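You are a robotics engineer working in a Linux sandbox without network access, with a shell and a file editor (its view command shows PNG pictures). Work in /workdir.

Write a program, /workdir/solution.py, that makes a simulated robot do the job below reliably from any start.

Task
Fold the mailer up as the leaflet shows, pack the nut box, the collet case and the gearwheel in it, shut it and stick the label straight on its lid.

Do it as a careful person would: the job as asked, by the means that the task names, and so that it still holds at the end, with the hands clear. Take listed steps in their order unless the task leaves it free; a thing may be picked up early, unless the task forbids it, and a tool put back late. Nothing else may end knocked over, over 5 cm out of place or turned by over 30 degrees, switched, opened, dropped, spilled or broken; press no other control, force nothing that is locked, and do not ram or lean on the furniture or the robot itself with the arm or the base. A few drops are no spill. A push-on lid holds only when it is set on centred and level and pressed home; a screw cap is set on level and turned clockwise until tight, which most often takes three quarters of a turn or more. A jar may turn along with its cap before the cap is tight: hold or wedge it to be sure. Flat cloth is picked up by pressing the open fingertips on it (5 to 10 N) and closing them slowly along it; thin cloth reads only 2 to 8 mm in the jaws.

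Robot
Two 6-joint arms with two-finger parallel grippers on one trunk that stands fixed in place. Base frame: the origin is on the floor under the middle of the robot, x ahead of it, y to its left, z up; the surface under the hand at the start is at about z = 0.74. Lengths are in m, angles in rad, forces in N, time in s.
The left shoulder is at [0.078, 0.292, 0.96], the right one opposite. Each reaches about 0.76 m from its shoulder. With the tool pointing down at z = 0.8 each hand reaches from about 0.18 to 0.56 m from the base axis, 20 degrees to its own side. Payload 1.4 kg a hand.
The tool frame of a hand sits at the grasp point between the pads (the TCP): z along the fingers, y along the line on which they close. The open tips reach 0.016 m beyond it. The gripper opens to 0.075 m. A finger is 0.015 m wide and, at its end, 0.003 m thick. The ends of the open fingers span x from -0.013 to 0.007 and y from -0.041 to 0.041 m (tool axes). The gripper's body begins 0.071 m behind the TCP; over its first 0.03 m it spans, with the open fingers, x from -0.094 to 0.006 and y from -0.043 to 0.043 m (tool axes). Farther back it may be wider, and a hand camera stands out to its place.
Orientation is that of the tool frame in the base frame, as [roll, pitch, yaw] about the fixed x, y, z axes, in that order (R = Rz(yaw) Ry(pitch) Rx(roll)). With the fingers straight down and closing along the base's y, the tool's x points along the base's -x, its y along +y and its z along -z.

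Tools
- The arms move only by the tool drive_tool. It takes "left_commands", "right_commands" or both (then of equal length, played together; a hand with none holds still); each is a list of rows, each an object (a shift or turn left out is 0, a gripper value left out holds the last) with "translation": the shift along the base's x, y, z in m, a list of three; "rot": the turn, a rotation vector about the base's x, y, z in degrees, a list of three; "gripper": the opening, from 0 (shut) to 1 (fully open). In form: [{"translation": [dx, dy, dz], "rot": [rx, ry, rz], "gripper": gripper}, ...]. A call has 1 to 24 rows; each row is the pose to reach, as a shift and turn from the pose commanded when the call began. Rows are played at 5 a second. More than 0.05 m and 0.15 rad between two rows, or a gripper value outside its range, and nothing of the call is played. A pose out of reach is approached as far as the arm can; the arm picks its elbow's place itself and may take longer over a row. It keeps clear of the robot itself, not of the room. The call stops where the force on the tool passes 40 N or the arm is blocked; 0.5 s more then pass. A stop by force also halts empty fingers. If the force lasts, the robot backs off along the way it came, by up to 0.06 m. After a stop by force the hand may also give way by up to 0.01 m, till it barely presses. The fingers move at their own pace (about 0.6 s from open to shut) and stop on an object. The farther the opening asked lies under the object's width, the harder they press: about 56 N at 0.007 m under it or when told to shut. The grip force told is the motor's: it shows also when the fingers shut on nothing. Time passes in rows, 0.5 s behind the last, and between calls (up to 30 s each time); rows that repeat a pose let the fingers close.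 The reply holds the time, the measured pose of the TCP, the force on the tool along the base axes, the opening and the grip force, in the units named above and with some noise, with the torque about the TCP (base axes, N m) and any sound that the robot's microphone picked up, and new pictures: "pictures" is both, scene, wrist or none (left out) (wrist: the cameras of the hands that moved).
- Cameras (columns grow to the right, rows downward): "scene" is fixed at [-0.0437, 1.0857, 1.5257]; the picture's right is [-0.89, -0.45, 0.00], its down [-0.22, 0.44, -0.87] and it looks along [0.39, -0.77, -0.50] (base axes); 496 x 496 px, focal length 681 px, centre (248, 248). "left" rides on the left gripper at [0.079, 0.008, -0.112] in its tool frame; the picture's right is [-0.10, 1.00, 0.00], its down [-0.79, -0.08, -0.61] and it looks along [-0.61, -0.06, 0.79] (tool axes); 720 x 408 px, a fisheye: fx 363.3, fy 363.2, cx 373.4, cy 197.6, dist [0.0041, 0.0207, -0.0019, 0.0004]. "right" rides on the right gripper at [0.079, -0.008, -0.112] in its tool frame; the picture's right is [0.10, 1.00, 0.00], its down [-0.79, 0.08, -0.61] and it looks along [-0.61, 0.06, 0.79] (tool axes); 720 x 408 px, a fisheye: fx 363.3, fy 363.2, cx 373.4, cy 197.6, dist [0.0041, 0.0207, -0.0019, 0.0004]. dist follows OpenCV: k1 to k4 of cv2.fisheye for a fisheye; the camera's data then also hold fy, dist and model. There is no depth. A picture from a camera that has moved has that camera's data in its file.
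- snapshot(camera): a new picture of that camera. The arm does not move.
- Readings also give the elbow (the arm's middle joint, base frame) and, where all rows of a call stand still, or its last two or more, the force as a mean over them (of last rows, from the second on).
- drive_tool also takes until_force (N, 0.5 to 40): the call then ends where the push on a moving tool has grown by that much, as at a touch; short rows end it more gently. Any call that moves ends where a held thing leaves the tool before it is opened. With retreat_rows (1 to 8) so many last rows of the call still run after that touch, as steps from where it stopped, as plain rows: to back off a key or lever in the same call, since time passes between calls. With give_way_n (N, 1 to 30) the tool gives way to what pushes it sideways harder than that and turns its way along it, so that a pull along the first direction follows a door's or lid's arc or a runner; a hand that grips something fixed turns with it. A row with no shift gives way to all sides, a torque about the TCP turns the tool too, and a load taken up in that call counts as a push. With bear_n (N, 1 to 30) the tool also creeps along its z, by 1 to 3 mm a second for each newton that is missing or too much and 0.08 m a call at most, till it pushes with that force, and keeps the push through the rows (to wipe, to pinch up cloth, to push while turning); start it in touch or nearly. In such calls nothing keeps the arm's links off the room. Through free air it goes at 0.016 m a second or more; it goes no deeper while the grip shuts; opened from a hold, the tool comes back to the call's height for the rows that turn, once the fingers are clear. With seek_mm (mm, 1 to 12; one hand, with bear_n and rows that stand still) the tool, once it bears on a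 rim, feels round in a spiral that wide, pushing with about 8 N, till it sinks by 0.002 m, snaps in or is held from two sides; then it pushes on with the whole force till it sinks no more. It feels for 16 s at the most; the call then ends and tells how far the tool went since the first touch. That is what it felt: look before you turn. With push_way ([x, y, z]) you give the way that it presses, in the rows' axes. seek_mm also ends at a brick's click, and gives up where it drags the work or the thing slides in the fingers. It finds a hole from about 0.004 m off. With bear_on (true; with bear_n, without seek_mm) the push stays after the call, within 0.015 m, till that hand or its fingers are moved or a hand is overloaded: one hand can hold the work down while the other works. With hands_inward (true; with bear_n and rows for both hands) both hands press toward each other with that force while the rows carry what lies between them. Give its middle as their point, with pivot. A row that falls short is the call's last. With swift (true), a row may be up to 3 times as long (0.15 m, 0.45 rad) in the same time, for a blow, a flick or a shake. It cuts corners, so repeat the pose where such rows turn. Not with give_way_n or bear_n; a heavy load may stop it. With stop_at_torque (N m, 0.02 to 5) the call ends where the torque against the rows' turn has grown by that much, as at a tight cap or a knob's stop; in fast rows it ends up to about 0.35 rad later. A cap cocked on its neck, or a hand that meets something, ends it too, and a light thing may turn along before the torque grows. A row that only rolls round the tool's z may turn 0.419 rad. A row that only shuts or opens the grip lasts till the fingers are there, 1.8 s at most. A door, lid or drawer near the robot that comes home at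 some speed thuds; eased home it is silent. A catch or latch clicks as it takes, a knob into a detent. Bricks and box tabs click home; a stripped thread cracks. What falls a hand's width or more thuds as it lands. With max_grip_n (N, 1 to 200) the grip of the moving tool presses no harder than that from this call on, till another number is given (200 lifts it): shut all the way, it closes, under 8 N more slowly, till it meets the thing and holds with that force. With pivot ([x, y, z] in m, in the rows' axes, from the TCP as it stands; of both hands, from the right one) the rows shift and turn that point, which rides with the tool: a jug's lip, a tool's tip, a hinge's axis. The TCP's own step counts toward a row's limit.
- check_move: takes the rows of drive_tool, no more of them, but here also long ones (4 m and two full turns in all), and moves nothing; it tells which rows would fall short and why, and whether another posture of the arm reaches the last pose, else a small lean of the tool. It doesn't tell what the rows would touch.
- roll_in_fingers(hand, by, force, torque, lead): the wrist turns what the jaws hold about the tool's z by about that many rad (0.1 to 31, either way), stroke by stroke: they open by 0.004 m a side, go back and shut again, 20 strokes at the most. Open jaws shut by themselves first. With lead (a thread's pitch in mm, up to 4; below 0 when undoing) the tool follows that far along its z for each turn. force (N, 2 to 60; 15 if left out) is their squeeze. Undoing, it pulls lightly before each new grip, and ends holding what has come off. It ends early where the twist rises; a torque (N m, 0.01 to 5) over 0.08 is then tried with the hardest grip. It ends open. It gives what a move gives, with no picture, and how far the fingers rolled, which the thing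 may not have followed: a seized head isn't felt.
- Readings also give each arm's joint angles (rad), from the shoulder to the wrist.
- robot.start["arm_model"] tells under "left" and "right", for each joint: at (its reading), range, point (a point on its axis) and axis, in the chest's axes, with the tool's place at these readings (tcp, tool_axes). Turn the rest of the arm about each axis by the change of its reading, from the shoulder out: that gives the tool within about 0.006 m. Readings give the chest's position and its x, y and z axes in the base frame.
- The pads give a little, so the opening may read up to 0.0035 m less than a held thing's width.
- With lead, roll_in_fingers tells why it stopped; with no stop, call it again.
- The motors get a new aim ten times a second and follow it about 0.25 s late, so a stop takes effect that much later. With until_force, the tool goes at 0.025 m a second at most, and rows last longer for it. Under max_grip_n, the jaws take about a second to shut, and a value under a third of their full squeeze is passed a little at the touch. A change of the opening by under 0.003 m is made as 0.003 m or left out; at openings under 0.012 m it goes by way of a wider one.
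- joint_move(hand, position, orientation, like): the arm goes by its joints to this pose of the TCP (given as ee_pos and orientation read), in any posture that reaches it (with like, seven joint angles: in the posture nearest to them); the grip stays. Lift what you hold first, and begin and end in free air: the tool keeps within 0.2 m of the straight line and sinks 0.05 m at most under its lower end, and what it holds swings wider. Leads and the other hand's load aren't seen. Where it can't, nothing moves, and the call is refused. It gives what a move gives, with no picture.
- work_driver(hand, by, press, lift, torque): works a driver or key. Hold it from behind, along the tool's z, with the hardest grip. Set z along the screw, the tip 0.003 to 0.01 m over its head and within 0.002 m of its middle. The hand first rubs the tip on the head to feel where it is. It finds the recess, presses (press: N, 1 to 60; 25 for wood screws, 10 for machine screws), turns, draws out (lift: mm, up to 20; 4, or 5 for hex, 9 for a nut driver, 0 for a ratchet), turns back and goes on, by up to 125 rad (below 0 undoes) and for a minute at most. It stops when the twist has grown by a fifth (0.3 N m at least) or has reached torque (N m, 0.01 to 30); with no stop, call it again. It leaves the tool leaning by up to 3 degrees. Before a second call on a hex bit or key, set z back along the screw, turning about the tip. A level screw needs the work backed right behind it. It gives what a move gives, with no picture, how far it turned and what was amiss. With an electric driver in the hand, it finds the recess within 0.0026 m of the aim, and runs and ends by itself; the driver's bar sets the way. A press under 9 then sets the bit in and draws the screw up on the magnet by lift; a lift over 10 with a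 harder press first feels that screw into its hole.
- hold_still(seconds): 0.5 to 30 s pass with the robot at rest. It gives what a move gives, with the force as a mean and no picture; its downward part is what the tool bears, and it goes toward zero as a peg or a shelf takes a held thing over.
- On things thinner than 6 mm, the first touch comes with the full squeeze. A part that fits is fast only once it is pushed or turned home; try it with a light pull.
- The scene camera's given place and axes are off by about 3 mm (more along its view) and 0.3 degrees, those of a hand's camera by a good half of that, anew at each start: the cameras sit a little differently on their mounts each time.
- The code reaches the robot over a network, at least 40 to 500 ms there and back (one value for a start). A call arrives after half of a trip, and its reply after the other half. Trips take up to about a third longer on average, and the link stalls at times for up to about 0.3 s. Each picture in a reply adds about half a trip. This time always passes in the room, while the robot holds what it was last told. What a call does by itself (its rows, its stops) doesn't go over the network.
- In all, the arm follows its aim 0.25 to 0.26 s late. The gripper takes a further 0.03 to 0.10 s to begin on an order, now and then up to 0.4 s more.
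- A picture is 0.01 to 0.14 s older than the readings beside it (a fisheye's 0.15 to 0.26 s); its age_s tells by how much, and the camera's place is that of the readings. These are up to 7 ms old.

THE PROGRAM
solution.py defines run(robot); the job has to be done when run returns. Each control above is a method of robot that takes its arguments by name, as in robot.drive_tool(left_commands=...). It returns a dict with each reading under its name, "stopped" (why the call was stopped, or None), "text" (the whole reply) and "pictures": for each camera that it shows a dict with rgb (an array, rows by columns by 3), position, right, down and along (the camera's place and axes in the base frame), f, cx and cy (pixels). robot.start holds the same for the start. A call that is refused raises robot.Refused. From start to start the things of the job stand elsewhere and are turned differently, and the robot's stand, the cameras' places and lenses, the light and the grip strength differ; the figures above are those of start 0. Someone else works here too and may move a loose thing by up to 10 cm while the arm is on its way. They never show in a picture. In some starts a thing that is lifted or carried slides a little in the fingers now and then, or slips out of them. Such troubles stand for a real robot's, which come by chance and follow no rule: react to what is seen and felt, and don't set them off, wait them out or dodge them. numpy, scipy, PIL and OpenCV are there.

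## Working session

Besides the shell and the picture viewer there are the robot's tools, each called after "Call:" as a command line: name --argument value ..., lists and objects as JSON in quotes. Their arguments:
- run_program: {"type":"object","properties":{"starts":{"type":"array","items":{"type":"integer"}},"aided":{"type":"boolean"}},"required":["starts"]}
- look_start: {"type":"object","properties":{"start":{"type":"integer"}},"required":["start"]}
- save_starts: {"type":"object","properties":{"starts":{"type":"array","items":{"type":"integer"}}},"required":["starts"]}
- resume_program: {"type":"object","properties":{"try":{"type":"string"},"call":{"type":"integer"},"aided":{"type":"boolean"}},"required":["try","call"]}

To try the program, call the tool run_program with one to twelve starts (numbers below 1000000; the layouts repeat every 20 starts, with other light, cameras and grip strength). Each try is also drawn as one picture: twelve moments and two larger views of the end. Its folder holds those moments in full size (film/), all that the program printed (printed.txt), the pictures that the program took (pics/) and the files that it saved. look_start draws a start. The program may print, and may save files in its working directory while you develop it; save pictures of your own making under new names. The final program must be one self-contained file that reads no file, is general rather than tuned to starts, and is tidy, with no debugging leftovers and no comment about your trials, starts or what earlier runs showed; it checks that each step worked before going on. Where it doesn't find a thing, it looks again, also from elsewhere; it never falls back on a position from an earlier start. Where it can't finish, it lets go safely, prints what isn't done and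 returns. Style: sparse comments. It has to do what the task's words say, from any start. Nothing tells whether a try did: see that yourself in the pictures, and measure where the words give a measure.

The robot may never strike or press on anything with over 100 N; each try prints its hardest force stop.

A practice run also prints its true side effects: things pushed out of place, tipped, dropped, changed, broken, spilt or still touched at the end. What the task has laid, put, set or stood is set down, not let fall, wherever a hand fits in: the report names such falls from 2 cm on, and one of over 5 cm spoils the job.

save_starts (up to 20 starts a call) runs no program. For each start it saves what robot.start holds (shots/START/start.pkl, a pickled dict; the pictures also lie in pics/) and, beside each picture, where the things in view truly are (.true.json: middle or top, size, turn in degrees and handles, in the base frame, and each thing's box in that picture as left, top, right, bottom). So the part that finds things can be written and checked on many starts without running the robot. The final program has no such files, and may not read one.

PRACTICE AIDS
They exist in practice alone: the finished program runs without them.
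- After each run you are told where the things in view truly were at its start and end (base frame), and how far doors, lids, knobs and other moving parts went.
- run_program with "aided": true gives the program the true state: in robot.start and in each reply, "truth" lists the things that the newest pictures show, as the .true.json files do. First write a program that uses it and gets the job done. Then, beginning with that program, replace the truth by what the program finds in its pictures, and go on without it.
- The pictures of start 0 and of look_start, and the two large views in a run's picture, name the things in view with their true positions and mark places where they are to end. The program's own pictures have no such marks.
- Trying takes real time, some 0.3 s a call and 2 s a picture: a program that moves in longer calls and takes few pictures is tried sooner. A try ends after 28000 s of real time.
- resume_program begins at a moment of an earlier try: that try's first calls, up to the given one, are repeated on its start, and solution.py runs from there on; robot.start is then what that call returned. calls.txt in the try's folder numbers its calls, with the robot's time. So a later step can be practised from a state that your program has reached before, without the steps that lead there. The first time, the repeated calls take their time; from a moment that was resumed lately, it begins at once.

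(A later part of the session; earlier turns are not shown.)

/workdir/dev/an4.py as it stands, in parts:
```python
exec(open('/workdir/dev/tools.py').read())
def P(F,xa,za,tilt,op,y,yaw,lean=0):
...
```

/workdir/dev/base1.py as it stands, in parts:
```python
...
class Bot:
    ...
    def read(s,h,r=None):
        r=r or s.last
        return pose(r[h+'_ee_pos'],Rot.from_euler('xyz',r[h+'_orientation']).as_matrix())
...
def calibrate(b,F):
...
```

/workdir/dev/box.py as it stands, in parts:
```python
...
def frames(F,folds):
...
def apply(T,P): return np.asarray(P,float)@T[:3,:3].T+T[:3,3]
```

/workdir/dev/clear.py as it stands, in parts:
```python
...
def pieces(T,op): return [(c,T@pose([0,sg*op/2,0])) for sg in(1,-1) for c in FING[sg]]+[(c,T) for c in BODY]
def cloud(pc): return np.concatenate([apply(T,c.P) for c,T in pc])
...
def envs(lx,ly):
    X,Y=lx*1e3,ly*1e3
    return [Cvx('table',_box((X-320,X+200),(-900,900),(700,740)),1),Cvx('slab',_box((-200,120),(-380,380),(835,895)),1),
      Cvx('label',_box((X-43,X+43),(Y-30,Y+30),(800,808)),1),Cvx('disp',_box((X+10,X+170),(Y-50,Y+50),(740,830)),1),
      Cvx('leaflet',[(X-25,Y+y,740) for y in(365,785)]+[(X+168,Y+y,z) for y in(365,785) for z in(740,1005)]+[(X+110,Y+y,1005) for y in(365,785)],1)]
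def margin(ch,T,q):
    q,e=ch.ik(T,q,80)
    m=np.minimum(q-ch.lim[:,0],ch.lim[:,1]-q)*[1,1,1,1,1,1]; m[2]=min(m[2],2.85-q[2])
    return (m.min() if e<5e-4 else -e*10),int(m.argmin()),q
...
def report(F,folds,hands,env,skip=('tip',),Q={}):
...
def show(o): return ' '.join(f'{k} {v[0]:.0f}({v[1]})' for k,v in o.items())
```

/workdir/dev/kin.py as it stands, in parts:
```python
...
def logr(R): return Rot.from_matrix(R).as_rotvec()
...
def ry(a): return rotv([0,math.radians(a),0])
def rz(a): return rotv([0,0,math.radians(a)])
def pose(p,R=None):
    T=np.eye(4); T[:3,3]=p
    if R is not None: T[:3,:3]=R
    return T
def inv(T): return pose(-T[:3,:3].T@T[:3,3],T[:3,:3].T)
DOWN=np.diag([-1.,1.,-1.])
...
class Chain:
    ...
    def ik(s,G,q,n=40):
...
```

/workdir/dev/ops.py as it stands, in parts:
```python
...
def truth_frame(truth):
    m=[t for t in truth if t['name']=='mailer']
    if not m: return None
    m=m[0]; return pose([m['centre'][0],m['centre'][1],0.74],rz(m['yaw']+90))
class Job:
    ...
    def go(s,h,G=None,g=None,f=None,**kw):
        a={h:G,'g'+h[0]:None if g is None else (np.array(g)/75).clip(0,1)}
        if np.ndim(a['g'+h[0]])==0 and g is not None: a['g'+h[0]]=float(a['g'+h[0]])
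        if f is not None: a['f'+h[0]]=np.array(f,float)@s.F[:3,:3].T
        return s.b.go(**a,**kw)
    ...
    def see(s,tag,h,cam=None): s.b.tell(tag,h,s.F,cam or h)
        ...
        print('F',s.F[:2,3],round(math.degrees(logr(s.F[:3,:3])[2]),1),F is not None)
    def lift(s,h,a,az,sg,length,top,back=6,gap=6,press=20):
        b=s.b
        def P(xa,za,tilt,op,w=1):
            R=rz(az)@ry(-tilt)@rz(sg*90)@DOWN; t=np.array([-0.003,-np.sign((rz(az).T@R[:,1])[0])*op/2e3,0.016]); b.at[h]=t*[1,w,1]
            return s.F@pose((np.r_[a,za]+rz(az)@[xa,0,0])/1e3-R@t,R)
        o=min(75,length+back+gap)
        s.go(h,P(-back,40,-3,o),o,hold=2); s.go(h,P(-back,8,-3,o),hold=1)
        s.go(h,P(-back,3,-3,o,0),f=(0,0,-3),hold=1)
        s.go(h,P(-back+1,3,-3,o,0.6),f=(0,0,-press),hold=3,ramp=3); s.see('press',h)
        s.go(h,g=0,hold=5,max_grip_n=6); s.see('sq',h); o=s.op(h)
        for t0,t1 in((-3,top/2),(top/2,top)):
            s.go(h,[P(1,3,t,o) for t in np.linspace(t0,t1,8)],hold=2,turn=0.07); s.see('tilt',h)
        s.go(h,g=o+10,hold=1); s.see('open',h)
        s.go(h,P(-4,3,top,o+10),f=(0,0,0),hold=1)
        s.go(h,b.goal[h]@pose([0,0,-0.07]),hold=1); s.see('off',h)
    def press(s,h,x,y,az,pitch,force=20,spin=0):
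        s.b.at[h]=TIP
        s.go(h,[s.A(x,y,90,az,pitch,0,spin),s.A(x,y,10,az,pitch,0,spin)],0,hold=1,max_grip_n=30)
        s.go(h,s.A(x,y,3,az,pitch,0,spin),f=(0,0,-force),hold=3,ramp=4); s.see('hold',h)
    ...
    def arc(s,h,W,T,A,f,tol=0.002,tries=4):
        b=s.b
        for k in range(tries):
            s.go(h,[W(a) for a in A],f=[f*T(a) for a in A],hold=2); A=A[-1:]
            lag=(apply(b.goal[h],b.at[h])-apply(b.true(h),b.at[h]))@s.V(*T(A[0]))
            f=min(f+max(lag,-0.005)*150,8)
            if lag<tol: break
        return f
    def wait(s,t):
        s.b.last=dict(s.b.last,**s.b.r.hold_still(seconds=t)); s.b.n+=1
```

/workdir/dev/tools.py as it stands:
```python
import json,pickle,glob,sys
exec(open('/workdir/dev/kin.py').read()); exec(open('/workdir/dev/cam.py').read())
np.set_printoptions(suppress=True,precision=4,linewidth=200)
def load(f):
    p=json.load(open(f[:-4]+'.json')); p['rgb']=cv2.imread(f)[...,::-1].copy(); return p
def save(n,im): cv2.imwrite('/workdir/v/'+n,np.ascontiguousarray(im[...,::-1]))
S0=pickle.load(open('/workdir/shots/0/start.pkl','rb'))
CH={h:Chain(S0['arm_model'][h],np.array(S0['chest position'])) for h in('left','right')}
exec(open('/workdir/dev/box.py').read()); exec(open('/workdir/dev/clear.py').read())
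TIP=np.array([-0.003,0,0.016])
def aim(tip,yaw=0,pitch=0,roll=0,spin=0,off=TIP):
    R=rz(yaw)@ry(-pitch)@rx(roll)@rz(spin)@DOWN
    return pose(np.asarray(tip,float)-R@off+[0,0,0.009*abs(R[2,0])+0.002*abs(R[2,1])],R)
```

Call:
resume_program --try "024_start9" --call 31 --aided true

```text
start 9: the program ran to its end; ended at 182 s after 30 calls; force stops 0; side effects: none; picture: runs/028_start9/film.png
truly, at the start (base frame, m): mailer middle [0.38, -0.086, 0.741], turned -84.0 degrees; nut box middle [0.446, 0.284, 0.748], turned 22.0 degrees; mailer inside top [0.384, -0.085, 0.743], turned -84.0 degrees; collet case middle [0.367, 0.377, 0.748], turned -94.0 degrees; gearwheel middle [0.304, 0.219, 0.748], turned -131.0 degrees; label middle [0.56, -0.28, 0.806], turned -90.0 degrees; mailer left inner wall middle [0.36, 0.1, 0.741], turned to -0.0 degrees (shut 90.0, open 0.0); mailer front wall middle [0.296, -0.095, 0.741], turned to 0.0 degrees (shut 90.0, open 0.0); mailer left wall top middle [0.364, 0.065, 0.741], turned to -0.0 degrees (shut 90.0, open 0.0); mailer left front ear middle [0.287, 0.007, 0.741], turned to -0.0 degrees (shut 90.0, open 0.0); mailer left outer wall middle [0.367, 0.03, 0.741], turned to -0.0 degrees (shut 90.0, open 0.0); mailer right front ear middle [0.308, -0.197, 0.741], turned to -0.0 degrees (shut 90.0, open 0.0); mailer left back ear middle [0.451, 0.025, 0.741], turned to 0.0 degrees (shut 90.0, open 0.0); mailer right outer wall middle [0.392, -0.201, 0.741], turned to -0.0 degrees (shut 90.0, open 0.0); mailer back wall middle [0.463, -0.077, 0.741], turned to -0.0 degrees (shut 90.0, open 0.0); leaflet middle [0.634, 0.293, 0.873], turned -91.0 degrees
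truly, at the end (base frame, m): mailer middle [0.38, -0.086, 0.742], turned -84.0 degrees; nut box middle [0.446, 0.284, 0.748], turned 22.0 degrees; mailer inside top [0.384, -0.086, 0.743], turned -84.0 degrees; collet case middle [0.367, 0.377, 0.748], turned -94.0 degrees; gearwheel middle [0.304, 0.219, 0.748], turned -131.0 degrees; label middle [0.56, -0.28, 0.806], turned -90.0 degrees; mailer front wall middle [0.323, -0.093, 0.773], turned to 80.0 degrees (shut 90.0, open 0.0); mailer right front ear middle [0.335, -0.195, 0.772], turned to -0.9 degrees (shut 90.0, open 0.0); mailer left front ear middle [0.312, 0.009, 0.772], turned to -0.9 degrees (shut 90.0, open 0.0); mailer left outer wall middle [0.367, 0.029, 0.742], turned to 0.0 degrees (shut 90.0, open 0.0); mailer left back ear middle [0.451, 0.025, 0.742], turned to 0.0 degrees (shut 90.0, open 0.0); mailer back wall middle [0.464, -0.077, 0.741], turned to -0.0 degrees (shut 90.0, open 0.0); mailer left wall top middle [0.363, 0.065, 0.742], turned to -0.0 degrees (shut 90.0, open 0.0); mailer right outer wall middle [0.393, -0.201, 0.742], turned to 0.0 degrees (shut 90.0, open 0.0); mailer left inner wall middle [0.359, 0.099, 0.742], turned to -0.0 degrees (shut 90.0, open 0.0); mailer right wall top middle [0.397, -0.237, 0.742], turned to -0.0 degrees (shut 90.0, open 0.0)
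truly, parts that move: mailer left inner wall turns from 90 (shut) to 0 (open) degrees: -0 at the start, -0 to -0 on the way, -0 at the end; mailer front wall turns from 90 (shut) to 0 (open) degrees: 0 at the start, 0 to 134.8 on the way, 80 at the end; mailer left wall top turns from 90 (shut) to 0 (open) degrees: -0 at the start, -0 to -0 on the way, -0 at the end; mailer left front ear turns from 90 (shut) to 0 (open) degrees: -0 at the start, -1 to -0 on the way, -0.9 at the end; mailer left outer wall turns from 90 (shut) to 0 (open) degrees: -0 at the start, -0 to 0.1 on the way, 0 at the end; mailer right front ear turns from 90 (shut) to 0 (open) degrees: -0 at the start, -1 to -0 on the way, -0.9 at the end; mailer left back ear turns from 90 (shut) to 0 (open) degrees: 0 at the start, 0 to 0 on the way, 0 at the end; mailer right outer wall turns from 90 (shut) to 0 (open) degrees: -0 at the start, -0 to 0.1 on the way, 0 at the end
f 3.5 5 n=38 tip [ 13.7 -42.2  38.9] lag [1.9 2.1 1.1] F [ 2.6  0.4 -2.1] op 67.2 g 1.2 rot [-0.4  0.4 -0.2] | M [0.38, -0.086, 0.741] -84.0 0 | fw 131
rest n=40 tip [-42.9 -43.4  45.2] lag [-0.   3.4  1. ] F [ 0.1  0.4 -0.1] op 67.0 g 0.1 rot [-0.1  0.4  0.3] | M [0.38, -0.086, 0.741] -84.0 0 | fw 76
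f 3.1 10 n=43 tip [ 19.7 -41.6  41.1] lag [-3.9  1.6 -1.1] F [ 2.2  0.3 -2.4] op 67.2 g 0.8 rot [ 0.1 -0.8  0. ] | M [0.38, -0.086, 0.741] -84.0 0 | lfe -1 | fw 135 | rfe -1
rest n=45 tip [-43.7 -44.2  44.8] lag [0.7 4.1 1.4] F [ 0.2  0.4 -0.1] op 67.0 g 0.0 rot [-0.1  0.5  0.1] | M [0.38, -0.086, 0.741] -84.0 0 | rfe -1 | fw 80 | lfe -1
f 2.8 15 n=48 tip [ 19.  -42.8  40.9] lag [-3.3  2.7 -0.8] F [ 1.9  0.5 -2.2] op 67.2 g 0.5 rot [-0.2 -0.7  0.1] | M [0.38, -0.086, 0.741] -84.0 0 | lfe -1 | fw 135 | rfe -1
rest n=50 tip [-43.8 -44.   45.6] lag [0.8 3.9 0.7] F [ 0.2  0.6 -0.6] op 67.0 g 0.1 rot [-0.2  0.4  0.4] | M [0.38, -0.086, 0.741] -84.0 0 | rfe -1 | fw 80 | lfe -1
f 2.5 30 n=53 tip [ 18.1 -42.3  40.6] lag [-2.3  2.2 -0.5] F [ 1.6  0.3 -1.7] op 67.2 g 0.6 rot [-0.1 -0.7 -0.1] | M [0.38, -0.086, 0.741] -84.0 0 | lfe -1 | fw 134 | rfe -1
rest n=55 tip [-44.  -42.4  44.6] lag [1.  2.4 1.6] F [0.  0.1 0.6] op 67.0 g 0.0 rot [-0.2  0.4  0.1] | M [0.38, -0.086, 0.741] -84.0 0 | fw 80 | rfe -1 | lfe -1
rest n=59 tip [14.9 47.1 90.2] lag [-0.  -2.1  2.8] F [-0.   0.2  0.6] op 0.0 g 8.2 rot [ 0.2  0.3 -0.2] | M [0.38, -0.086, 0.742] -84.0 0 | fw 80 | rfe -1 | lfe -1
rest n=61 tip [15.5 46.3 91.2] lag [-0.6 -1.3  1.8] F [0.1 0.1 0.3] op 0.0 g 8.0 rot [ 0.1  0.2 -0.2] | M [0.38, -0.086, 0.742] -84.0 0 | fw 80 | rfe -1 | lfe -1
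CHECKPOINT b 61
```

```bash
cd /workdir/dev
cat > an6.py <<'E'
exec(open('/workdir/dev/tools.py').read())
F=pose([0.33,-0.05,0.74]); env=envs(0.51,-0.28)
A=lambda x,y,z,*a,**k:F@aim(np.array([x,y,z])/1e3,*a,**k)
def wall(th,r,y,n=-5):
    c,s=math.cos(math.radians(th)),math.sin(math.radians(th)); return (51.5+r*c-n*s,y,1.5+r*s+n*c)
for hx,hy,az,p in[(-17,70,-90,45),(-10,60,-90,48),(-15,60,-80,48),(-5,70,-90,48)]:
    print(hx,hy,az,p,[ (th,)+tuple(np.round(v[0]) if i==0 else v[1] for v in[report(F,{'front':80,'back':th},{'left':(A(hx,hy,3,az,p),0)},env,skip=('tip','fing'))['lbox']] for i in(0,1)) for th in(30,100,110,120,135)])
Lh=(A(-15,70,3,-90,47),0)
for th,r,y in[(30,100,-95),(45,100,-88),(60,95,-82),(80,90,-78),(100,75,-72),(120,58,-68),(135,55,-65)]:
    res=[]
    for yaw in(60,75,90,105):
      for p in(40,50,60,70,80):
        for sp in(-90,-70,-45,-20,0,15):
            G=F@pose(np.array(wall(th,r,y,-8))/1e3-(R:=rz(yaw)@ry(-p)@rz(sp)@DOWN)@TIP,R)
            m,j,q=margin(CH['right'],G,CH['right'].q0)
            if m<0.1: continue
            o=report(F,{'front':80,'back':th},{'right':(G,0)},env)
            T=frames(F,{'back':th})['back']; P=apply(inv(T),cloud(pieces(G,0)[:3]+pieces(G,0)[4:7]))
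            P=P[(P[:,1]>-0.128)&(P[:,0]>0.055)&(P[:,0]<0.21)]; pen=P[:,2].max()*1e3
            res.append((min(-pen,o['renv'][0]-10),yaw,p,sp,round(pen),show(o)))
    res.sort(reverse=True)
    for x in res[:4]: print(th,*x[1:])
E
python3 an6.py
```

```text
-17 70 -90 45 [(30, np.float64(4.0), 'rail-front earL'), (100, np.float64(-1.0), 'rail-lid'), (110, np.float64(-14.0), 'rail-wingL'), (120, np.float64(-22.0), 'motor-wingL'), (135, np.float64(-14.0), 'rail-wingL')]
-10 60 -90 48 [(30, np.float64(4.0), 'rail-front earL'), (100, np.float64(-7.0), 'rail-lid'), (110, np.float64(-18.0), 'motor-wingL'), (120, np.float64(-24.0), 'motor-wingL'), (135, np.float64(-14.0), 'rail-wingL')]
-15 60 -80 48 [(30, np.float64(-4.0), 'rail-front earL'), (100, np.float64(-4.0), 'rail-front earL'), (110, np.float64(-14.0), 'rail-wingL'), (120, np.float64(-24.0), 'motor-wingL'), (135, np.float64(-14.0), 'rail-wingL')]
-5 70 -90 48 [(30, np.float64(9.0), 'rail-front earL'), (100, np.float64(-11.0), 'rail-wingL'), (110, np.float64(-22.0), 'motor-wingL'), (120, np.float64(-19.0), 'motor-wingL'), (135, np.float64(-14.0), 'rail-wingL')]
30 60 80 -70 22 rbox -4(fing-wingR) renv -8(disp) rik 16(j4)
30 60 80 -90 23 rbox -5(fing-wingR) renv -6(disp) rik 15(j4)
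30 105 60 -90 20 rbox -7(fing2-wingR) renv -13(disp) rik 6(j4)
30 105 60 -70 23 rbox -6(fing2-wingR) renv -7(disp) rik 8(j4)
45 90 80 -45 12 rbox -6(fing-wingR) renv -2(disp) rik 8(j5)
45 105 60 -70 18 rbox -7(fing2-wingR) renv 2(disp) rik 12(j4)
45 75 80 -45 18 rbox -5(fing2-wingR) renv -0(table) rik 14(j5)
45 90 70 -70 17 rbox -8(fing2-wingR) renv -9(disp) rik 18(j5)
60 105 70 -45 6 rbox -6(fing2-wingR) renv 15(disp) rik 6(j4)
60 90 80 -45 11 rbox -8(fing2-wingR) renv 13(label) rik 8(j5)
60 105 60 -90 12 rbox -7(fing2-wingR) renv 7(disp) rik 17(j4)
60 105 60 -45 12 rbox -8(fing2-wingR) renv 20(disp) rik 20(j4)
80 105 70 -20 -1 rbox -4(root-wingR) renv 21(label) rik 15(j4)
80 105 70 -45 0 rbox -2(root-wingR) renv 24(label) rik 14(j4)
80 105 70 -70 1 rbox -1(root-wingR) renv 21(label) rik 12(j4)
80 105 70 -90 1 rbox 1(fing-wingR) renv 16(disp) rik 12(j4)
100 105 60 0 -3 rbox -2(root-wingR) renv 22(label) rik 13(j6)
100 105 50 0 -3 rbox -4(rail-wingR) renv 24(label) rik 22(j6)
100 105 40 0 -3 rbox -9(rail-flap) renv 33(label) rik 29(j6)
100 105 40 -20 -2 rbox -5(rail-wingR) renv 58(label) rik 44(j4)
120 105 50 15 -4 rbox 3(rail-wingR) renv 16(label) rik 9(j6)
120 105 40 15 -4 rbox 4(rail-wingR) renv 22(label) rik 16(j6)
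120 90 40 15 -3 rbox -5(rail-wingR) renv 60(label) rik 34(j3)
120 105 40 0 -3 rbox 5(rail-wingR) renv 41(label) rik 31(j6)
135 105 40 15 -3 rbox 9(fing-back earR) renv 30(label) rik 17(j6)
135 105 50 15 -3 rbox 7(fing-back earR) renv 27(label) rik 10(j6)
135 90 40 15 -2 rbox 6(rail-wingR) renv 68(table) rik 30(j3)
135 105 40 0 -2 rbox 7(fing-back earR) renv 52(label) rik 32(j6)
```

```bash
cd /workdir/dev; python3 - <<'E'
s=open('ops.py').read()
a=s.index("        for t0,t1 in((-3"); b=s.index("    def press(")
s=s[:a]+'''        q=b.q(h); t1=-3
        for t in range(0,top+1,2):
            q,e=b.ch[h].ik(P(1,3,t,o),q)
            if e>5e-4 or np.minimum(q-b.dq[h]-b.ch[h].lim[:,0],b.ch[h].lim[:,1]-q+b.dq[h]).min()<0.1: break
            t1=t
        s.go(h,[P(1,3,t,o) for t in np.linspace(-3,t1,14)],hold=1,turn=0.07); s.wait(wait); s.see(f'tilt {t1}',h)
        s.go(h,g=75,hold=1)
        s.go(h,P(-4,3,t1-5,75),f=(0,0,0),hold=1)
        s.go(h,[P(-4,20,t1-12,75),P(-10,70,t1/4,75)],hold=1); s.see('off',h)
'''+s[b:]
s=s.replace("gap=6,press=20)","gap=6,press=20,wait=8)")
open('ops.py','w').write(s)
E
cat > e7.py <<'E'
def run(robot):
    b=Bot(robot); F=calibrate(b,truth_frame(robot.start['truth'])); j=Job(b,F); h='right'
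    j.lift(h,(-51.5,-55),180,-1,65,40,back=5,gap=5)
E
./mk e7.py
```

```text
(no output)
```

Call:
run_program --starts '[0,13,5,17]' --aided true

```text
start 0: the program ran to its end; ended at 62 s after 26 calls; force stops 0; side effects: none; picture: runs/029_start0/film.png
truly, at the start (base frame, m): mailer middle [0.42, -0.067, 0.741], turned -92.0 degrees; nut box middle [0.379, 0.254, 0.748], turned 179.0 degrees; mailer inside top [0.424, -0.067, 0.743], turned -92.0 degrees; collet case middle [0.407, 0.375, 0.748], turned -47.0 degrees; gearwheel middle [0.479, 0.252, 0.748], turned -157.0 degrees; label middle [0.61, -0.28, 0.806], turned -90.0 degrees; mailer front wall middle [0.337, -0.064, 0.741], turned to 0.0 degrees (shut 90.0, open 0.0); mailer right front ear middle [0.334, -0.166, 0.741], turned to -0.0 degrees (shut 90.0, open 0.0); mailer right outer wall middle [0.416, -0.183, 0.741], turned to -0.0 degrees (shut 90.0, open 0.0); mailer left front ear middle [0.342, 0.039, 0.741], turned to -0.0 degrees (shut 90.0, open 0.0); mailer right wall top middle [0.414, -0.218, 0.741], turned to -0.0 degrees (shut 90.0, open 0.0); mailer right inner wall middle [0.413, -0.253, 0.741], turned to -0.0 degrees (shut 90.0, open 0.0); mailer left outer wall middle [0.425, 0.049, 0.741], turned to -0.0 degrees (shut 90.0, open 0.0); mailer back wall middle [0.504, -0.07, 0.741], turned to -0.0 degrees (shut 90.0, open 0.0); mailer right back ear middle [0.499, -0.172, 0.741], turned to 0.0 degrees (shut 90.0, open 0.0); mailer left wall top middle [0.426, 0.085, 0.741], turned to -0.0 degrees (shut 90.0, open 0.0)
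truly, at the end (base frame, m): mailer middle [0.419, -0.065, 0.742], turned -93.0 degrees; nut box middle [0.379, 0.254, 0.748], turned 179.0 degrees; mailer inside top [0.423, -0.065, 0.743], turned -93.0 degrees; collet case middle [0.407, 0.375, 0.748], turned -47.0 degrees; gearwheel middle [0.479, 0.252, 0.748], turned -157.0 degrees; label middle [0.61, -0.28, 0.806], turned -90.0 degrees; mailer right front ear middle [0.332, -0.163, 0.746], turned to 0.0 degrees (shut 90.0, open 0.0); mailer front wall middle [0.335, -0.061, 0.746], turned to 7.7 degrees (shut 90.0, open 0.0); mailer right outer wall middle [0.413, -0.181, 0.742], turned to 0.1 degrees (shut 90.0, open 0.0); mailer right wall top middle [0.412, -0.216, 0.742], turned to -0.0 degrees (shut 90.0, open 0.0); mailer right inner wall middle [0.41, -0.251, 0.742], turned to -0.0 degrees (shut 90.0, open 0.0); mailer left front ear middle [0.341, 0.041, 0.746], turned to 0.0 degrees (shut 90.0, open 0.0); mailer right back ear middle [0.496, -0.171, 0.742], turned to 0.0 degrees (shut 90.0, open 0.0); mailer back wall middle [0.503, -0.069, 0.742], turned to -0.1 degrees (shut 90.0, open 0.0); mailer left outer wall middle [0.424, 0.051, 0.742], turned to 0.0 degrees (shut 90.0, open 0.0); mailer left wall top middle [0.425, 0.087, 0.742], turned to 0.0 degrees (shut 90.0, open 0.0)
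truly, parts that move: mailer front wall turns from 90 (shut) to 0 (open) degrees: 0 at the start, 0 to 7.7 on the way, 7.7 at the end; mailer right front ear turns from 90 (shut) to 0 (open) degrees: -0 at the start, -0 to -0 on the way, 0 at the end; mailer right outer wall turns from 90 (shut) to 0 (open) degrees: -0 at the start, -0 to 0.2 on the way, 0.1 at the end; mailer left front ear turns from 90 (shut) to 0 (open) degrees: -0 at the start, -0 to -0 on the way, 0 at the end; mailer right wall top turns from 90 (shut) to 0 (open) degrees: -0 at the start, -0 to -0 on the way, -0 at the end; mailer right inner wall turns from 90 (shut) to 0 (open) degrees: -0 at the start, -0 to -0 on the way, -0 at the end; mailer left outer wall turns from 90 (shut) to 0 (open) degrees: -0 at the start, -0 to -0 on the way, 0 at the end; mailer back wall turns from 90 (shut) to 0 (open) degrees: -0 at the start, -0.1 to -0 on the way, -0.1 at the end
cal cost 27.162267775033587 [-0.0021  0.0008 -0.0014]
press n=17 tip [-87.7 -54.1  -1.7] lag [ 2.7 -0.8  2.6] F [  0.1  -0.1 -18.4] op 74.9 g 0.1 rot [ 0.4  0.3 -0.1] | M [0.42, -0.067, 0.742] -92.0 0
sq n=19 tip [-85.9 -54.1  -2. ] lag [ 1.  -0.8  3. ] F [ -0.2   0.  -18. ] op 66.0 g 9.9 rot [ 0.1 -0.1 -0. ] | M [0.42, -0.067, 0.742] -92.0 0
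tilt 34 n=22 tip [-58.7 -50.7  -1. ] lag [-20.   -4.1  20.6] F [ -0.7   0.8 -14.5] op 0.0 g 0.0 rot [ 2.  -5.4  1.5] | M [0.418, -0.065, 0.742] -93.0 0 | fw 8
off n=26 tip [-79.4 -53.3  73. ] lag [ 0.8 -1.7  2.3] F [-0.1 -0.   0.9] op 74.9 g 0.1 rot [-0.1  0.1  0. ] | M [0.419, -0.065, 0.742] -93.0 0 | fw 8

start 13: the program ran to its end; ended at 62 s after 26 calls; force stops 0; side effects: none; picture: runs/029_start13/film.png
truly, at the start (base frame, m): mailer middle [0.369, -0.182, 0.741], turned -73.0 degrees; nut box middle [0.381, 0.227, 0.748], turned -13.0 degrees; mailer inside top [0.373, -0.181, 0.743], turned -73.0 degrees; collet case middle [0.452, 0.144, 0.748], turned 104.0 degrees; gearwheel middle [0.428, 0.311, 0.748], turned -2.0 degrees; label middle [0.56, -0.38, 0.806], turned -90.0 degrees; mailer front wall middle [0.29, -0.207, 0.741], turned to 0.0 degrees (shut 90.0, open 0.0); mailer right front ear middle [0.321, -0.305, 0.741], turned to -0.0 degrees (shut 90.0, open 0.0); mailer right outer wall middle [0.404, -0.293, 0.741], turned to -0.0 degrees (shut 90.0, open 0.0); mailer back wall middle [0.45, -0.158, 0.741], turned to -0.0 degrees (shut 90.0, open 0.0); mailer left front ear middle [0.26, -0.109, 0.741], turned to -0.0 degrees (shut 90.0, open 0.0); mailer left outer wall middle [0.335, -0.072, 0.741], turned to -0.0 degrees (shut 90.0, open 0.0); mailer right wall top middle [0.414, -0.328, 0.741], turned to -0.0 degrees (shut 90.0, open 0.0); mailer right back ear middle [0.479, -0.256, 0.741], turned to 0.0 degrees (shut 90.0, open 0.0); mailer left back ear middle [0.418, -0.06, 0.741], turned to 0.0 degrees (shut 90.0, open 0.0); mailer left wall top middle [0.324, -0.037, 0.741], turned to -0.0 degrees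 (shut 90.0, open 0.0)
truly, at the end (base frame, m): mailer middle [0.369, -0.183, 0.742], turned -73.0 degrees; nut box middle [0.381, 0.227, 0.748], turned -13.0 degrees; mailer inside top [0.373, -0.181, 0.743], turned -73.0 degrees; collet case middle [0.452, 0.144, 0.748], turned 104.0 degrees; gearwheel middle [0.428, 0.311, 0.748], turned -2.0 degrees; label middle [0.56, -0.38, 0.806], turned -90.0 degrees; mailer right front ear middle [0.323, -0.304, 0.752], turned to 0.0 degrees (shut 90.0, open 0.0); mailer front wall middle [0.291, -0.207, 0.753], turned to 20.5 degrees (shut 90.0, open 0.0); mailer right outer wall middle [0.404, -0.293, 0.742], turned to 0.1 degrees (shut 90.0, open 0.0); mailer right wall top middle [0.414, -0.328, 0.742], turned to -0.0 degrees (shut 90.0, open 0.0); mailer right inner wall middle [0.425, -0.361, 0.742], turned to -0.0 degrees (shut 90.0, open 0.0); mailer left front ear middle [0.262, -0.108, 0.752], turned to 0.0 degrees (shut 90.0, open 0.0); mailer right back ear middle [0.478, -0.256, 0.742], turned to 0.0 degrees (shut 90.0, open 0.0); mailer back wall middle [0.45, -0.158, 0.742], turned to -0.0 degrees (shut 90.0, open 0.0); mailer left outer wall middle [0.335, -0.072, 0.742], turned to 0.0 degrees (shut 90.0, open 0.0); mailer left wall top middle [0.324, -0.037, 0.742], turned to -0.0 degrees (shut 90.0, open 0.0)
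truly, parts that move: mailer front wall turns from 90 (shut) to 0 (open) degrees: 0 at the start, 0 to 42.2 on the way, 20.5 at the end; mailer right front ear turns from 90 (shut) to 0 (open) degrees: -0 at the start, -0 to -0 on the way, 0 at the end; mailer right outer wall turns from 90 (shut) to 0 (open) degrees: -0 at the start, -0 to 0.1 on the way, 0.1 at the end; mailer back wall turns from 90 (shut) to 0 (open) degrees: -0 at the start, -0 to -0 on the way, -0 at the end; mailer left front ear turns from 90 (shut) to 0 (open) degrees: -0 at the start, -0 to -0 on the way, 0 at the end; mailer left outer wall turns from 90 (shut) to 0 (open) degrees: -0 at the start, -0 to -0 on the way, 0 at the end; mailer right wall top turns from 90 (shut) to 0 (open) degrees: -0 at the start, -0 to -0 on the way, -0 at the end; mailer right back ear turns from 90 (shut) to 0 (open) degrees: 0 at the start, 0 to 0 on the way, 0 at the end
  unreachable left [ 0.2879 -0.1261  0.8953] 0.0466 [1.0028 1.1818 0.3152 1.5359 1.571  1.0033]
  unreachable left [ 0.286 -0.152  0.886] 0.0561 [1.0322 1.15   0.4349 1.4492 1.5707 1.0326]
  unreachable left [ 0.286 -0.152  0.886] 0.0561 [1.0322 1.15   0.4349 1.4492 1.5707 1.0326]
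  unreachable left [ 0.286 -0.152  0.886] 0.0561 [1.0322 1.15   0.4349 1.4492 1.5707 1.0326]
  TEXT 2 ['left hand out of reach, approached as far as the arm can: row 10 (row 10: joint 4 at its end (1 is at the shoulder); short by 0.006 m and 0.0 rad)']
cal cost 19.703006948157764 [-0.0003 -0.0004 -0.0011]
press n=17 tip [-92.4 -53.5  -1.7] lag [ 7.  -1.4  2.6] F [ -0.1   0.5 -18.5] op 74.6 g 0.0 rot [0.4 1.6 0.4] | M [0.369, -0.182, 0.741] -73.0 0
sq n=19 tip [-91.8 -53.1  -1.4] lag [ 6.5 -1.7  2.3] F [ -0.1   0.5 -18.9] op 57.6 g 5.3 rot [0.5 1.2 0.3] | M [0.369, -0.183, 0.742] -73.0 0
tilt 40 n=22 tip [-78.  -53.8  20.8] lag [ 3.4 -1.3 -0.6] F [  0.1   0.5 -19.6] op 57.4 g 4.5 rot [-0.1  0.2  0.4] | M [0.369, -0.183, 0.742] -73.0 0 | fw 42
off n=26 tip [-78.8 -54.4  74.6] lag [ 0.3 -0.6  1.6] F [-0.1  0.   1.2] op 75.0 g 0.0 rot [ 0.2  0.1 -0. ] | M [0.369, -0.183, 0.742] -73.0 0 | fw 20

start 5: the program ran to its end; ended at 64 s after 26 calls; force stops 0; side effects: none; picture: runs/029_start5/film.png
truly, at the start (base frame, m): mailer middle [0.337, 0.044, 0.741], turned -88.0 degrees; nut box middle [0.216, 0.332, 0.748], turned 170.0 degrees; mailer inside top [0.341, 0.044, 0.743], turned -88.0 degrees; collet case middle [0.333, 0.468, 0.748], turned 109.0 degrees; gearwheel middle [0.373, 0.391, 0.748], turned 47.0 degrees; label middle [0.46, -0.18, 0.806], turned -90.0 degrees; red gear guard middle [0.24, -0.485, 0.765], turned -90.0 degrees; spindle gear middle [0.35, -0.543, 0.767], turned 0.0 degrees; mailer left inner wall middle [0.332, 0.23, 0.741], turned to -0.0 degrees (shut 90.0, open 0.0); mailer left wall top middle [0.333, 0.195, 0.741], turned to -0.0 degrees (shut 90.0, open 0.0); motor module middle [0.14, -0.481,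 0.766], turned -90.0 degrees; leaflet middle [0.534, 0.405, 0.873], turned -90.0 degrees; mailer left outer wall middle [0.334, 0.159, 0.741], turned to -0.0 degrees (shut 90.0, open 0.0); mailer right inner wall middle [0.342, -0.143, 0.741], turned to -0.0 degrees (shut 90.0, open 0.0); mailer left front ear middle [0.252, 0.144, 0.741], turned to -0.0 degrees (shut 90.0, open 0.0); headstock middle [0.169, -0.575, 0.776], turned -90.0 degrees
truly, at the end (base frame, m): mailer middle [0.337, 0.043, 0.742], turned -88.0 degrees; nut box middle [0.216, 0.332, 0.748], turned 170.0 degrees; mailer inside top [0.341, 0.044, 0.743], turned -88.0 degrees; collet case middle [0.333, 0.468, 0.748], turned 109.0 degrees; gearwheel middle [0.373, 0.391, 0.748], turned 47.0 degrees; label middle [0.46, -0.18, 0.806], turned -90.0 degrees; mailer right front ear middle [0.259, -0.061, 0.751], turned to 0.0 degrees (shut 90.0, open 0.0); mailer front wall middle [0.255, 0.041, 0.751], turned to 17.2 degrees (shut 90.0, open 0.0); mailer right outer wall middle [0.34, -0.072, 0.742], turned to 0.0 degrees (shut 90.0, open 0.0); mailer right wall top middle [0.341, -0.108, 0.742], turned to -0.0 degrees (shut 90.0, open 0.0); mailer right inner wall middle [0.342, -0.143, 0.742], turned to -0.0 degrees (shut 90.0, open 0.0); mailer left front ear middle [0.253, 0.144, 0.751], turned to -0.0 degrees (shut 90.0, open 0.0); mailer right back ear middle [0.422, -0.057, 0.742], turned to 0.0 degrees (shut 90.0, open 0.0); mailer back wall middle [0.421, 0.046, 0.742], turned to -0.0 degrees (shut 90.0, open 0.0); mailer left outer wall middle [0.334, 0.159, 0.742], turned to 0.0 degrees (shut 90.0, open 0.0); mailer left wall top middle [0.333, 0.195, 0.742], turned to 0.0 degrees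 (shut 90.0, open 0.0)
truly, parts that move: mailer left inner wall turns from 90 (shut) to 0 (open) degrees: -0 at the start, -0 to -0 on the way, -0 at the end; mailer left wall top turns from 90 (shut) to 0 (open) degrees: -0 at the start, -0 to -0 on the way, 0 at the end; mailer left outer wall turns from 90 (shut) to 0 (open) degrees: -0 at the start, -0 to -0 on the way, 0 at the end; mailer right inner wall turns from 90 (shut) to 0 (open) degrees: -0 at the start, -0 to -0 on the way, -0 at the end; mailer left front ear turns from 90 (shut) to 0 (open) degrees: -0 at the start, -0 to -0 on the way, -0 at the end; mailer left back ear turns from 90 (shut) to 0 (open) degrees: 0 at the start, 0 to 0 on the way, 0 at the end; mailer front wall turns from 90 (shut) to 0 (open) degrees: 0 at the start, 0 to 37.3 on the way, 17.2 at the end; mailer right front ear turns from 90 (shut) to 0 (open) degrees: -0 at the start, -0 to -0 on the way, 0 at the end
cal cost 10.545328103497615 [-0.0007 -0.0001 -0.0017]
press n=17 tip [-86.8 -53.6   1.4] lag [ 1.4 -1.3 -0.5] F [  0.3  -0.2 -20.3] op 74.7 g 0.0 rot [0.6 1.3 0.2] | M [0.337, 0.044, 0.742] -88.0 0
sq n=19 tip [-87.8 -54.    1.4] lag [ 2.6 -0.9 -0.5] F [  0.2  -0.1 -20.6] op 59.7 g 6.5 rot [0.2 0.9 0.3] | M [0.337, 0.044, 0.742] -88.0 0
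tilt 36 n=22 tip [-77.2 -54.7  20.3] lag [ 0.6 -0.4 -1. ] F [ -0.5   0.2 -20.2] op 59.5 g 5.8 rot [-0.3 -0.6  0.6] | M [0.337, 0.044, 0.741] -88.0 0 | fw 37
off n=26 tip [-79.7 -53.9  74.9] lag [ 1.  -1.1  0.6] F [ 0.3 -0.2  0.3] op 74.6 g 0.1 rot [ 0.2  0.4 -0. ] | M [0.337, 0.043, 0.742] -88.0 0 | fw 17

start 17: the program ran to its end; ended at 58 s after 26 calls; force stops 0; side effects: none; picture: runs/029_start17/film.png
truly, at the start (base frame, m): mailer middle [0.286, -0.083, 0.741], turned -90.0 degrees; nut box middle [0.355, 0.318, 0.748], turned -62.0 degrees; mailer inside top [0.29, -0.084, 0.743], turned -90.0 degrees; collet case middle [0.208, 0.142, 0.748], turned -105.0 degrees; gearwheel middle [0.31, 0.181, 0.748], turned -172.0 degrees; label middle [0.46, -0.33, 0.806], turned -90.0 degrees; mailer right outer wall middle [0.285, -0.199, 0.741], turned to -0.0 degrees (shut 90.0, open 0.0); mailer right back ear middle [0.368, -0.187, 0.741], turned to 0.0 degrees (shut 90.0, open 0.0); mailer right wall top middle [0.285, -0.235, 0.741], turned to -0.0 degrees (shut 90.0, open 0.0); mailer back wall middle [0.37, -0.084, 0.741], turned to -0.0 degrees (shut 90.0, open 0.0); mailer right front ear middle [0.203, -0.186, 0.741], turned to -0.0 degrees (shut 90.0, open 0.0); mailer front wall middle [0.203, -0.083, 0.741], turned to 0.0 degrees (shut 90.0, open 0.0); mailer right inner wall middle [0.285, -0.27, 0.741], turned to -0.0 degrees (shut 90.0, open 0.0); mailer right lid wing middle [0.452, -0.18, 0.741], turned to 0.0 degrees (shut 90.0, open 0.0); mailer lid middle [0.453, -0.085, 0.741], turned to -0.0 degrees (shut 90.0, open 0.0); mailer left inner wall middle [0.287, 0.103, 0.741], turned to -0.0 degrees (shut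 90.0, open 0.0)
truly, at the end (base frame, m): mailer middle [0.288, -0.084, 0.742], turned -90.0 degrees; nut box middle [0.355, 0.318, 0.748], turned -62.0 degrees; mailer inside top [0.292, -0.084, 0.743], turned -90.0 degrees; collet case middle [0.208, 0.142, 0.748], turned -105.0 degrees; gearwheel middle [0.31, 0.181, 0.748], turned -172.0 degrees; label middle [0.46, -0.33, 0.806], turned -90.0 degrees; mailer right front ear middle [0.205, -0.186, 0.742], turned to 0.0 degrees (shut 90.0, open 0.0); mailer front wall middle [0.204, -0.084, 0.742], turned to 0.0 degrees (shut 90.0, open 0.0); mailer right outer wall middle [0.288, -0.2, 0.742], turned to 0.0 degrees (shut 90.0, open 0.0); mailer right wall top middle [0.287, -0.236, 0.742], turned to -0.0 degrees (shut 90.0, open 0.0); mailer right inner wall middle [0.287, -0.271, 0.742], turned to -0.0 degrees (shut 90.0, open 0.0); mailer left front ear middle [0.205, 0.019, 0.742], turned to 0.0 degrees (shut 90.0, open 0.0); mailer right back ear middle [0.37, -0.187, 0.742], turned to 0.0 degrees (shut 90.0, open 0.0); mailer back wall middle [0.372, -0.084, 0.742], turned to -0.0 degrees (shut 90.0, open 0.0); mailer left outer wall middle [0.288, 0.032, 0.742], turned to 0.0 degrees (shut 90.0, open 0.0); mailer left wall top middle [0.288, 0.068, 0.742], turned to 0.0 degrees (shut 90.0, open 0.0)
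truly, parts that move: mailer right outer wall turns from 90 (shut) to 0 (open) degrees: -0 at the start, -0 to -0 on the way, 0 at the end; mailer right back ear turns from 90 (shut) to 0 (open) degrees: 0 at the start, 0 to 0 on the way, 0 at the end; mailer right wall top turns from 90 (shut) to 0 (open) degrees: -0 at the start, -0 to -0 on the way, -0 at the end; mailer back wall turns from 90 (shut) to 0 (open) degrees: -0 at the start, -0 to -0 on the way, -0 at the end; mailer right front ear turns from 90 (shut) to 0 (open) degrees: -0 at the start, -0 to -0 on the way, 0 at the end; mailer front wall turns from 90 (shut) to 0 (open) degrees: 0 at the start, 0 to 0 on the way, 0 at the end; mailer right inner wall turns from 90 (shut) to 0 (open) degrees: -0 at the start, -0 to -0 on the way, -0 at the end; mailer right lid wing turns from 90 (shut) to 0 (open) degrees: 0 at the start, 0 to 0 on the way, 0 at the end
  TEXT 3 ["left hand out of reach, approached as far as the arm can: row 5 (row 5: the arm would meet the robot's body; short by 0.015 m and 0.105 rad)"]
  TEXT 9 ["right hand out of reach, approached as far as the arm can: row 5 (row 5: the arm would meet the robot's body; short by 0.013 m and 0.105 rad)"]
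cal cost 26.29857642012253 [-0.0006 -0.0004 -0.0049]
  TEXT 13 ["right hand out of reach, approached as far as the arm can: row 11 (row 11: the arm would meet the robot's body; short by 0.009 m and 0.087 rad)"]
  TEXT 14 ["right hand out of reach, approached as far as the arm can: row 1 (row 1: the arm would meet the robot's body; short by 0.018 m and 0.105 rad)"]
  TEXT 15 ["right hand out of reach, approached as far as the arm can: row 1 (row 1: the arm would meet the robot's body; short by 0.02 m and 0.105 rad)"]
  TEXT 16 ["right hand out of reach, approached as far as the arm can: row 1 (row 1: the arm would meet the robot's body; short by 0.026 m and 0.105 rad)"]
press n=17 tip [-68.9 -79.6  71.8] lag [0. 0. 0.] F [0. 0. 0.] op 75.0 g 0.0 rot [0. 0. 0.] | M [0.286, -0.083, 0.741] -90.0 0
sq n=19 tip [-70.1 -79.9  71. ] lag [1.2 0.3 0.8] F [-0.2  0.1  0.6] op 0.0 g 10.1 rot [-0.2 -0.1  0.4] | M [0.286, -0.083, 0.741] -90.0 0
tilt 40 n=22 tip [-57.  -56.3   3.1] lag [ 4.5  1.1 -1.5] F [0.6 0.2 0.6] op 0.0 g 9.5 rot [-0.5  0.2  0.1] | M [0.286, -0.083, 0.742] -90.0 0
off n=26 tip [-78.8 -56.   73.8] lag [0.5 0.9 2.3] F [-0.5  0.3  2.1] op 74.5 g 0.1 rot [-0.2 -0.2 -0.1] | M [0.288, -0.084, 0.742] -90.0 0
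```

```bash
cd /workdir/dev; cat > e7.py <<'E'
def run(robot):
    b=Bot(robot); h='right'
    def ok(G,show=False):
        A=b.cmd[h]; r=robot.check_move(right_commands=[{'translation':(G[:3,3]-A[:3,3]).tolist(),'rot':np.degrees(logr(G[:3,:3]@A[:3,:3].T)).tolist()}])
        if show: print(r)
        return 'body' not in r['text'], r['text']
    b.go(right=aim([0.33,-0.15,0.80],90),hold=1)
    ok(aim([0.18,-0.15,0.80],90),True); ok(aim([0.3,-0.15,0.80],90),True)
    for yaw,pitch,tilt in[(90,0,0),(90,0,10),(90,0,20),(90,30,0),(0,0,0),(45,0,0)]:
        o=f'{yaw} {pitch} {tilt}:'
        for y,z in[(0,0.745),(-0.13,0.745),(-0.25,0.745),(-0.13,0.8),(-0.13,0.9)]:
            lo,hi=0.12,0.32; why=''
            for _ in range(6):
                m=(lo+hi)/2; G=aim([m,y,z],yaw,pitch); G=pose([m,y,z],ry(tilt))@pose([-m,-y,-z])@G; t=ok(G)[1]
                if 'short' in t or 'body' in t: lo=m; why='b' if 'body' in t else 'j'
                else: hi=m
            o+=f' {hi:.3f}{why}'
        print(o)
E
./mk e7.py
```

```text
(no output)
```

Call:
run_program --starts '[17]' --aided true

```text
start 17: the program ran to its end; ended at 15 s after 183 calls; force stops 0; side effects: none; picture: runs/030_start17/film.png
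truly, at the start (base frame, m): mailer middle [0.286, -0.083, 0.741], turned -90.0 degrees; nut box middle [0.355, 0.318, 0.748], turned -62.0 degrees; mailer inside top [0.29, -0.084, 0.743], turned -90.0 degrees; collet case middle [0.208, 0.142, 0.748], turned -105.0 degrees; gearwheel middle [0.31, 0.181, 0.748], turned -172.0 degrees; label middle [0.46, -0.33, 0.806], turned -90.0 degrees; mailer right outer wall middle [0.285, -0.199, 0.741], turned to -0.0 degrees (shut 90.0, open 0.0); mailer right back ear middle [0.368, -0.187, 0.741], turned to 0.0 degrees (shut 90.0, open 0.0); mailer right wall top middle [0.285, -0.235, 0.741], turned to -0.0 degrees (shut 90.0, open 0.0); mailer back wall middle [0.37, -0.084, 0.741], turned to -0.0 degrees (shut 90.0, open 0.0); mailer right front ear middle [0.203, -0.186, 0.741], turned to -0.0 degrees (shut 90.0, open 0.0); mailer front wall middle [0.203, -0.083, 0.741], turned to 0.0 degrees (shut 90.0, open 0.0); mailer right inner wall middle [0.285, -0.27, 0.741], turned to -0.0 degrees (shut 90.0, open 0.0); mailer right lid wing middle [0.452, -0.18, 0.741], turned to 0.0 degrees (shut 90.0, open 0.0); mailer lid middle [0.453, -0.085, 0.741], turned to -0.0 degrees (shut 90.0, open 0.0); mailer left inner wall middle [0.287, 0.103, 0.741], turned to -0.0 degrees (shut 90.0, open 0.0)
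truly, at the end (base frame, m): mailer middle [0.286, -0.083, 0.741], turned -90.0 degrees; nut box middle [0.355, 0.318, 0.748], turned -62.0 degrees; mailer inside top [0.29, -0.084, 0.743], turned -90.0 degrees; collet case middle [0.208, 0.142, 0.748], turned -105.0 degrees; gearwheel middle [0.31, 0.181, 0.748], turned -172.0 degrees; label middle [0.46, -0.33, 0.806], turned -90.0 degrees; mailer right back ear middle [0.368, -0.187, 0.741], turned to 0.0 degrees (shut 90.0, open 0.0); mailer right outer wall middle [0.285, -0.199, 0.741], turned to -0.0 degrees (shut 90.0, open 0.0); mailer back wall middle [0.37, -0.084, 0.741], turned to -0.0 degrees (shut 90.0, open 0.0); mailer right wall top middle [0.285, -0.235, 0.741], turned to -0.0 degrees (shut 90.0, open 0.0); mailer right inner wall middle [0.285, -0.27, 0.741], turned to -0.0 degrees (shut 90.0, open 0.0); mailer right lid wing middle [0.452, -0.18, 0.741], turned to 0.0 degrees (shut 90.0, open 0.0); mailer right front ear middle [0.203, -0.186, 0.741], turned to -0.0 degrees (shut 90.0, open 0.0); mailer lid middle [0.453, -0.085, 0.741], turned to -0.0 degrees (shut 90.0, open 0.0); mailer front wall middle [0.203, -0.083, 0.741], turned to 0.0 degrees (shut 90.0, open 0.0); mailer left back ear middle [0.369, 0.019, 0.741], turned to 0.0 degrees (shut 90.0, open 0.0)
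truly, parts that move: mailer right outer wall turns from 90 (shut) to 0 (open) degrees: -0 at the start, -0 to -0 on the way, -0 at the end; mailer right back ear turns from 90 (shut) to 0 (open) degrees: 0 at the start, 0 to 0 on the way, 0 at the end; mailer right wall top turns from 90 (shut) to 0 (open) degrees: -0 at the start, -0 to -0 on the way, -0 at the end; mailer back wall turns from 90 (shut) to 0 (open) degrees: -0 at the start, -0 to -0 on the way, -0 at the end; mailer right front ear turns from 90 (shut) to 0 (open) degrees: -0 at the start, -0 to -0 on the way, -0 at the end; mailer front wall turns from 90 (shut) to 0 (open) degrees: 0 at the start, 0 to 0 on the way, 0 at the end; mailer right inner wall turns from 90 (shut) to 0 (open) degrees: -0 at the start, -0 to -0 on the way, -0 at the end; mailer right lid wing turns from 90 (shut) to 0 (open) degrees: 0 at the start, 0 to 0 on the way, 0 at the end
039, 0.039, 0.017], 'yaw': -172.0, 'tilt': 0, 'foot_top_z': [0.74, 0.757]}, {'name': 'label', 'centre': [0.46, -0.33, 0.806], 'size': [0.06, 0.085, 0.0], 'yaw': -90.0, 'tilt': 0, 'foot_top_z': [0.805, 0.806]}, {'name': 'mailer right back ear', 'centre': [0.368, -0.187, 0.741], 'handles': [[0.364, -0.203, 0.741]], 'moves': 'turns', 'axis': [-1.0, 0.01, 0.0], 'pivot': [0.37, -0.164, 0.741], 'now': 0.0, 'shut_open': [90.0, 0.0]}, {'name': 'mailer right outer wall', 'centre': [0.285, -0.199, 0.741], 'moves': 'turns', 'axis': [-1.0, 0.01, 0.0], 'pivot': [0.286, -0.167, 0.741], 'now': -0.0, 'shut_open': [90.0, 0.0]}, {'name': 'mailer back wall', 'centre': [0.37, -0.084, 0.741], 'moves': 'turns', 'axis': [-0.01, -1.0, 0.0], 'pivot': [0.338, -0.084, 0.741], 'now': -0.0, 'shut_open': [90.0, 0.0]}, {'name': 'mailer right wall top', 'centre': [0.285, -0.235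, 0.741], 'moves': 'turns', 'axis': [-1.0, 0.01, 0.0], 'pivot': [0.285, -0.232, 0.741], 'now': -0.0, 'shut_open': [90.0, 0.0]}, {'name': 'mailer right inner wall', 'centre': [0.285, -0.27, 0.741], 'handles': [[0.285, -0.295, 0.741]], 'moves': 'turns', 'axis': [-1.0, 0.01, 0.0], 'pivot': [0.285, -0.239, 0.741], 'now': -0.0, 'shut_open': [90.0, 0.0]}, {'name': 'mailer right lid wing', 'centre': [0.452, -0.18, 0.741], 'handles': [[0.461, -0.205, 0.741]], 'moves': 'turns', 'axis': [-1.0, 0.01, 0.0], 'pivot': [0.45, -0.157, 0.741], 'now': 0.0, 'shut_open': [90.0, 0.0]}, {'name': 'mailer right front ear', 'centre': [0.203, -0.186, 0.741], 'handles': [[0.207, -0.202, 0.741]], 'moves': 'turns', 'axis': [-1.0, 0.01, 0.0], 'pivot': [0.201, -0.163, 0.741], 'now': -0.0, 'shut_open': [90.0, 0.0]}, {'name': 'mailer lid', 'centre': [0.453, -0.085, 0.741], 'moves': 'turns', 'axis': [-0.01, -1.0, 0.0], 'pivot': [0.403, -0.084, 0.741], 'now': -0.0, 'shut_open': [90.0, 0.0]}, {'name': 'mailer front wall', 'centre': [0.203, -0.083, 0.741], 'moves': 'turns', 'axis': [0.01, 1.0, 0.0], 'pivot': [0.235, -0.083, 0.741], 'now': 0.0, 'shut_open': [90.0, 0.0]}, {'name': 'mailer left back ear', 'centre': [0.369, 0.019, 0.741], 'handles': [[0.366, 0.035, 0.741]], 'moves': 'turns', 'axis': [1.0, -0.01, 0.0], 'pivot': [0.371, -0.004, 0.741], 'now': 0.0, 'shut_open': [90.0, 0.0]}], 'pictures': {}}
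90 0 0: 0.320j 0.226b 0.226b 0.223b 0.123
90 0 10: 0.311j 0.214b 0.214b 0.208b 0.123
90 0 20: 0.267j 0.201b 0.198b 0.201b 0.123
90 30 0: 0.226b 0.226b 0.226b 0.223b 0.123
0 0 0: 0.173b 0.173b 0.204b 0.173b 0.123
45 0 0: 0.279j 0.214b 0.214b 0.211b 0.123
```

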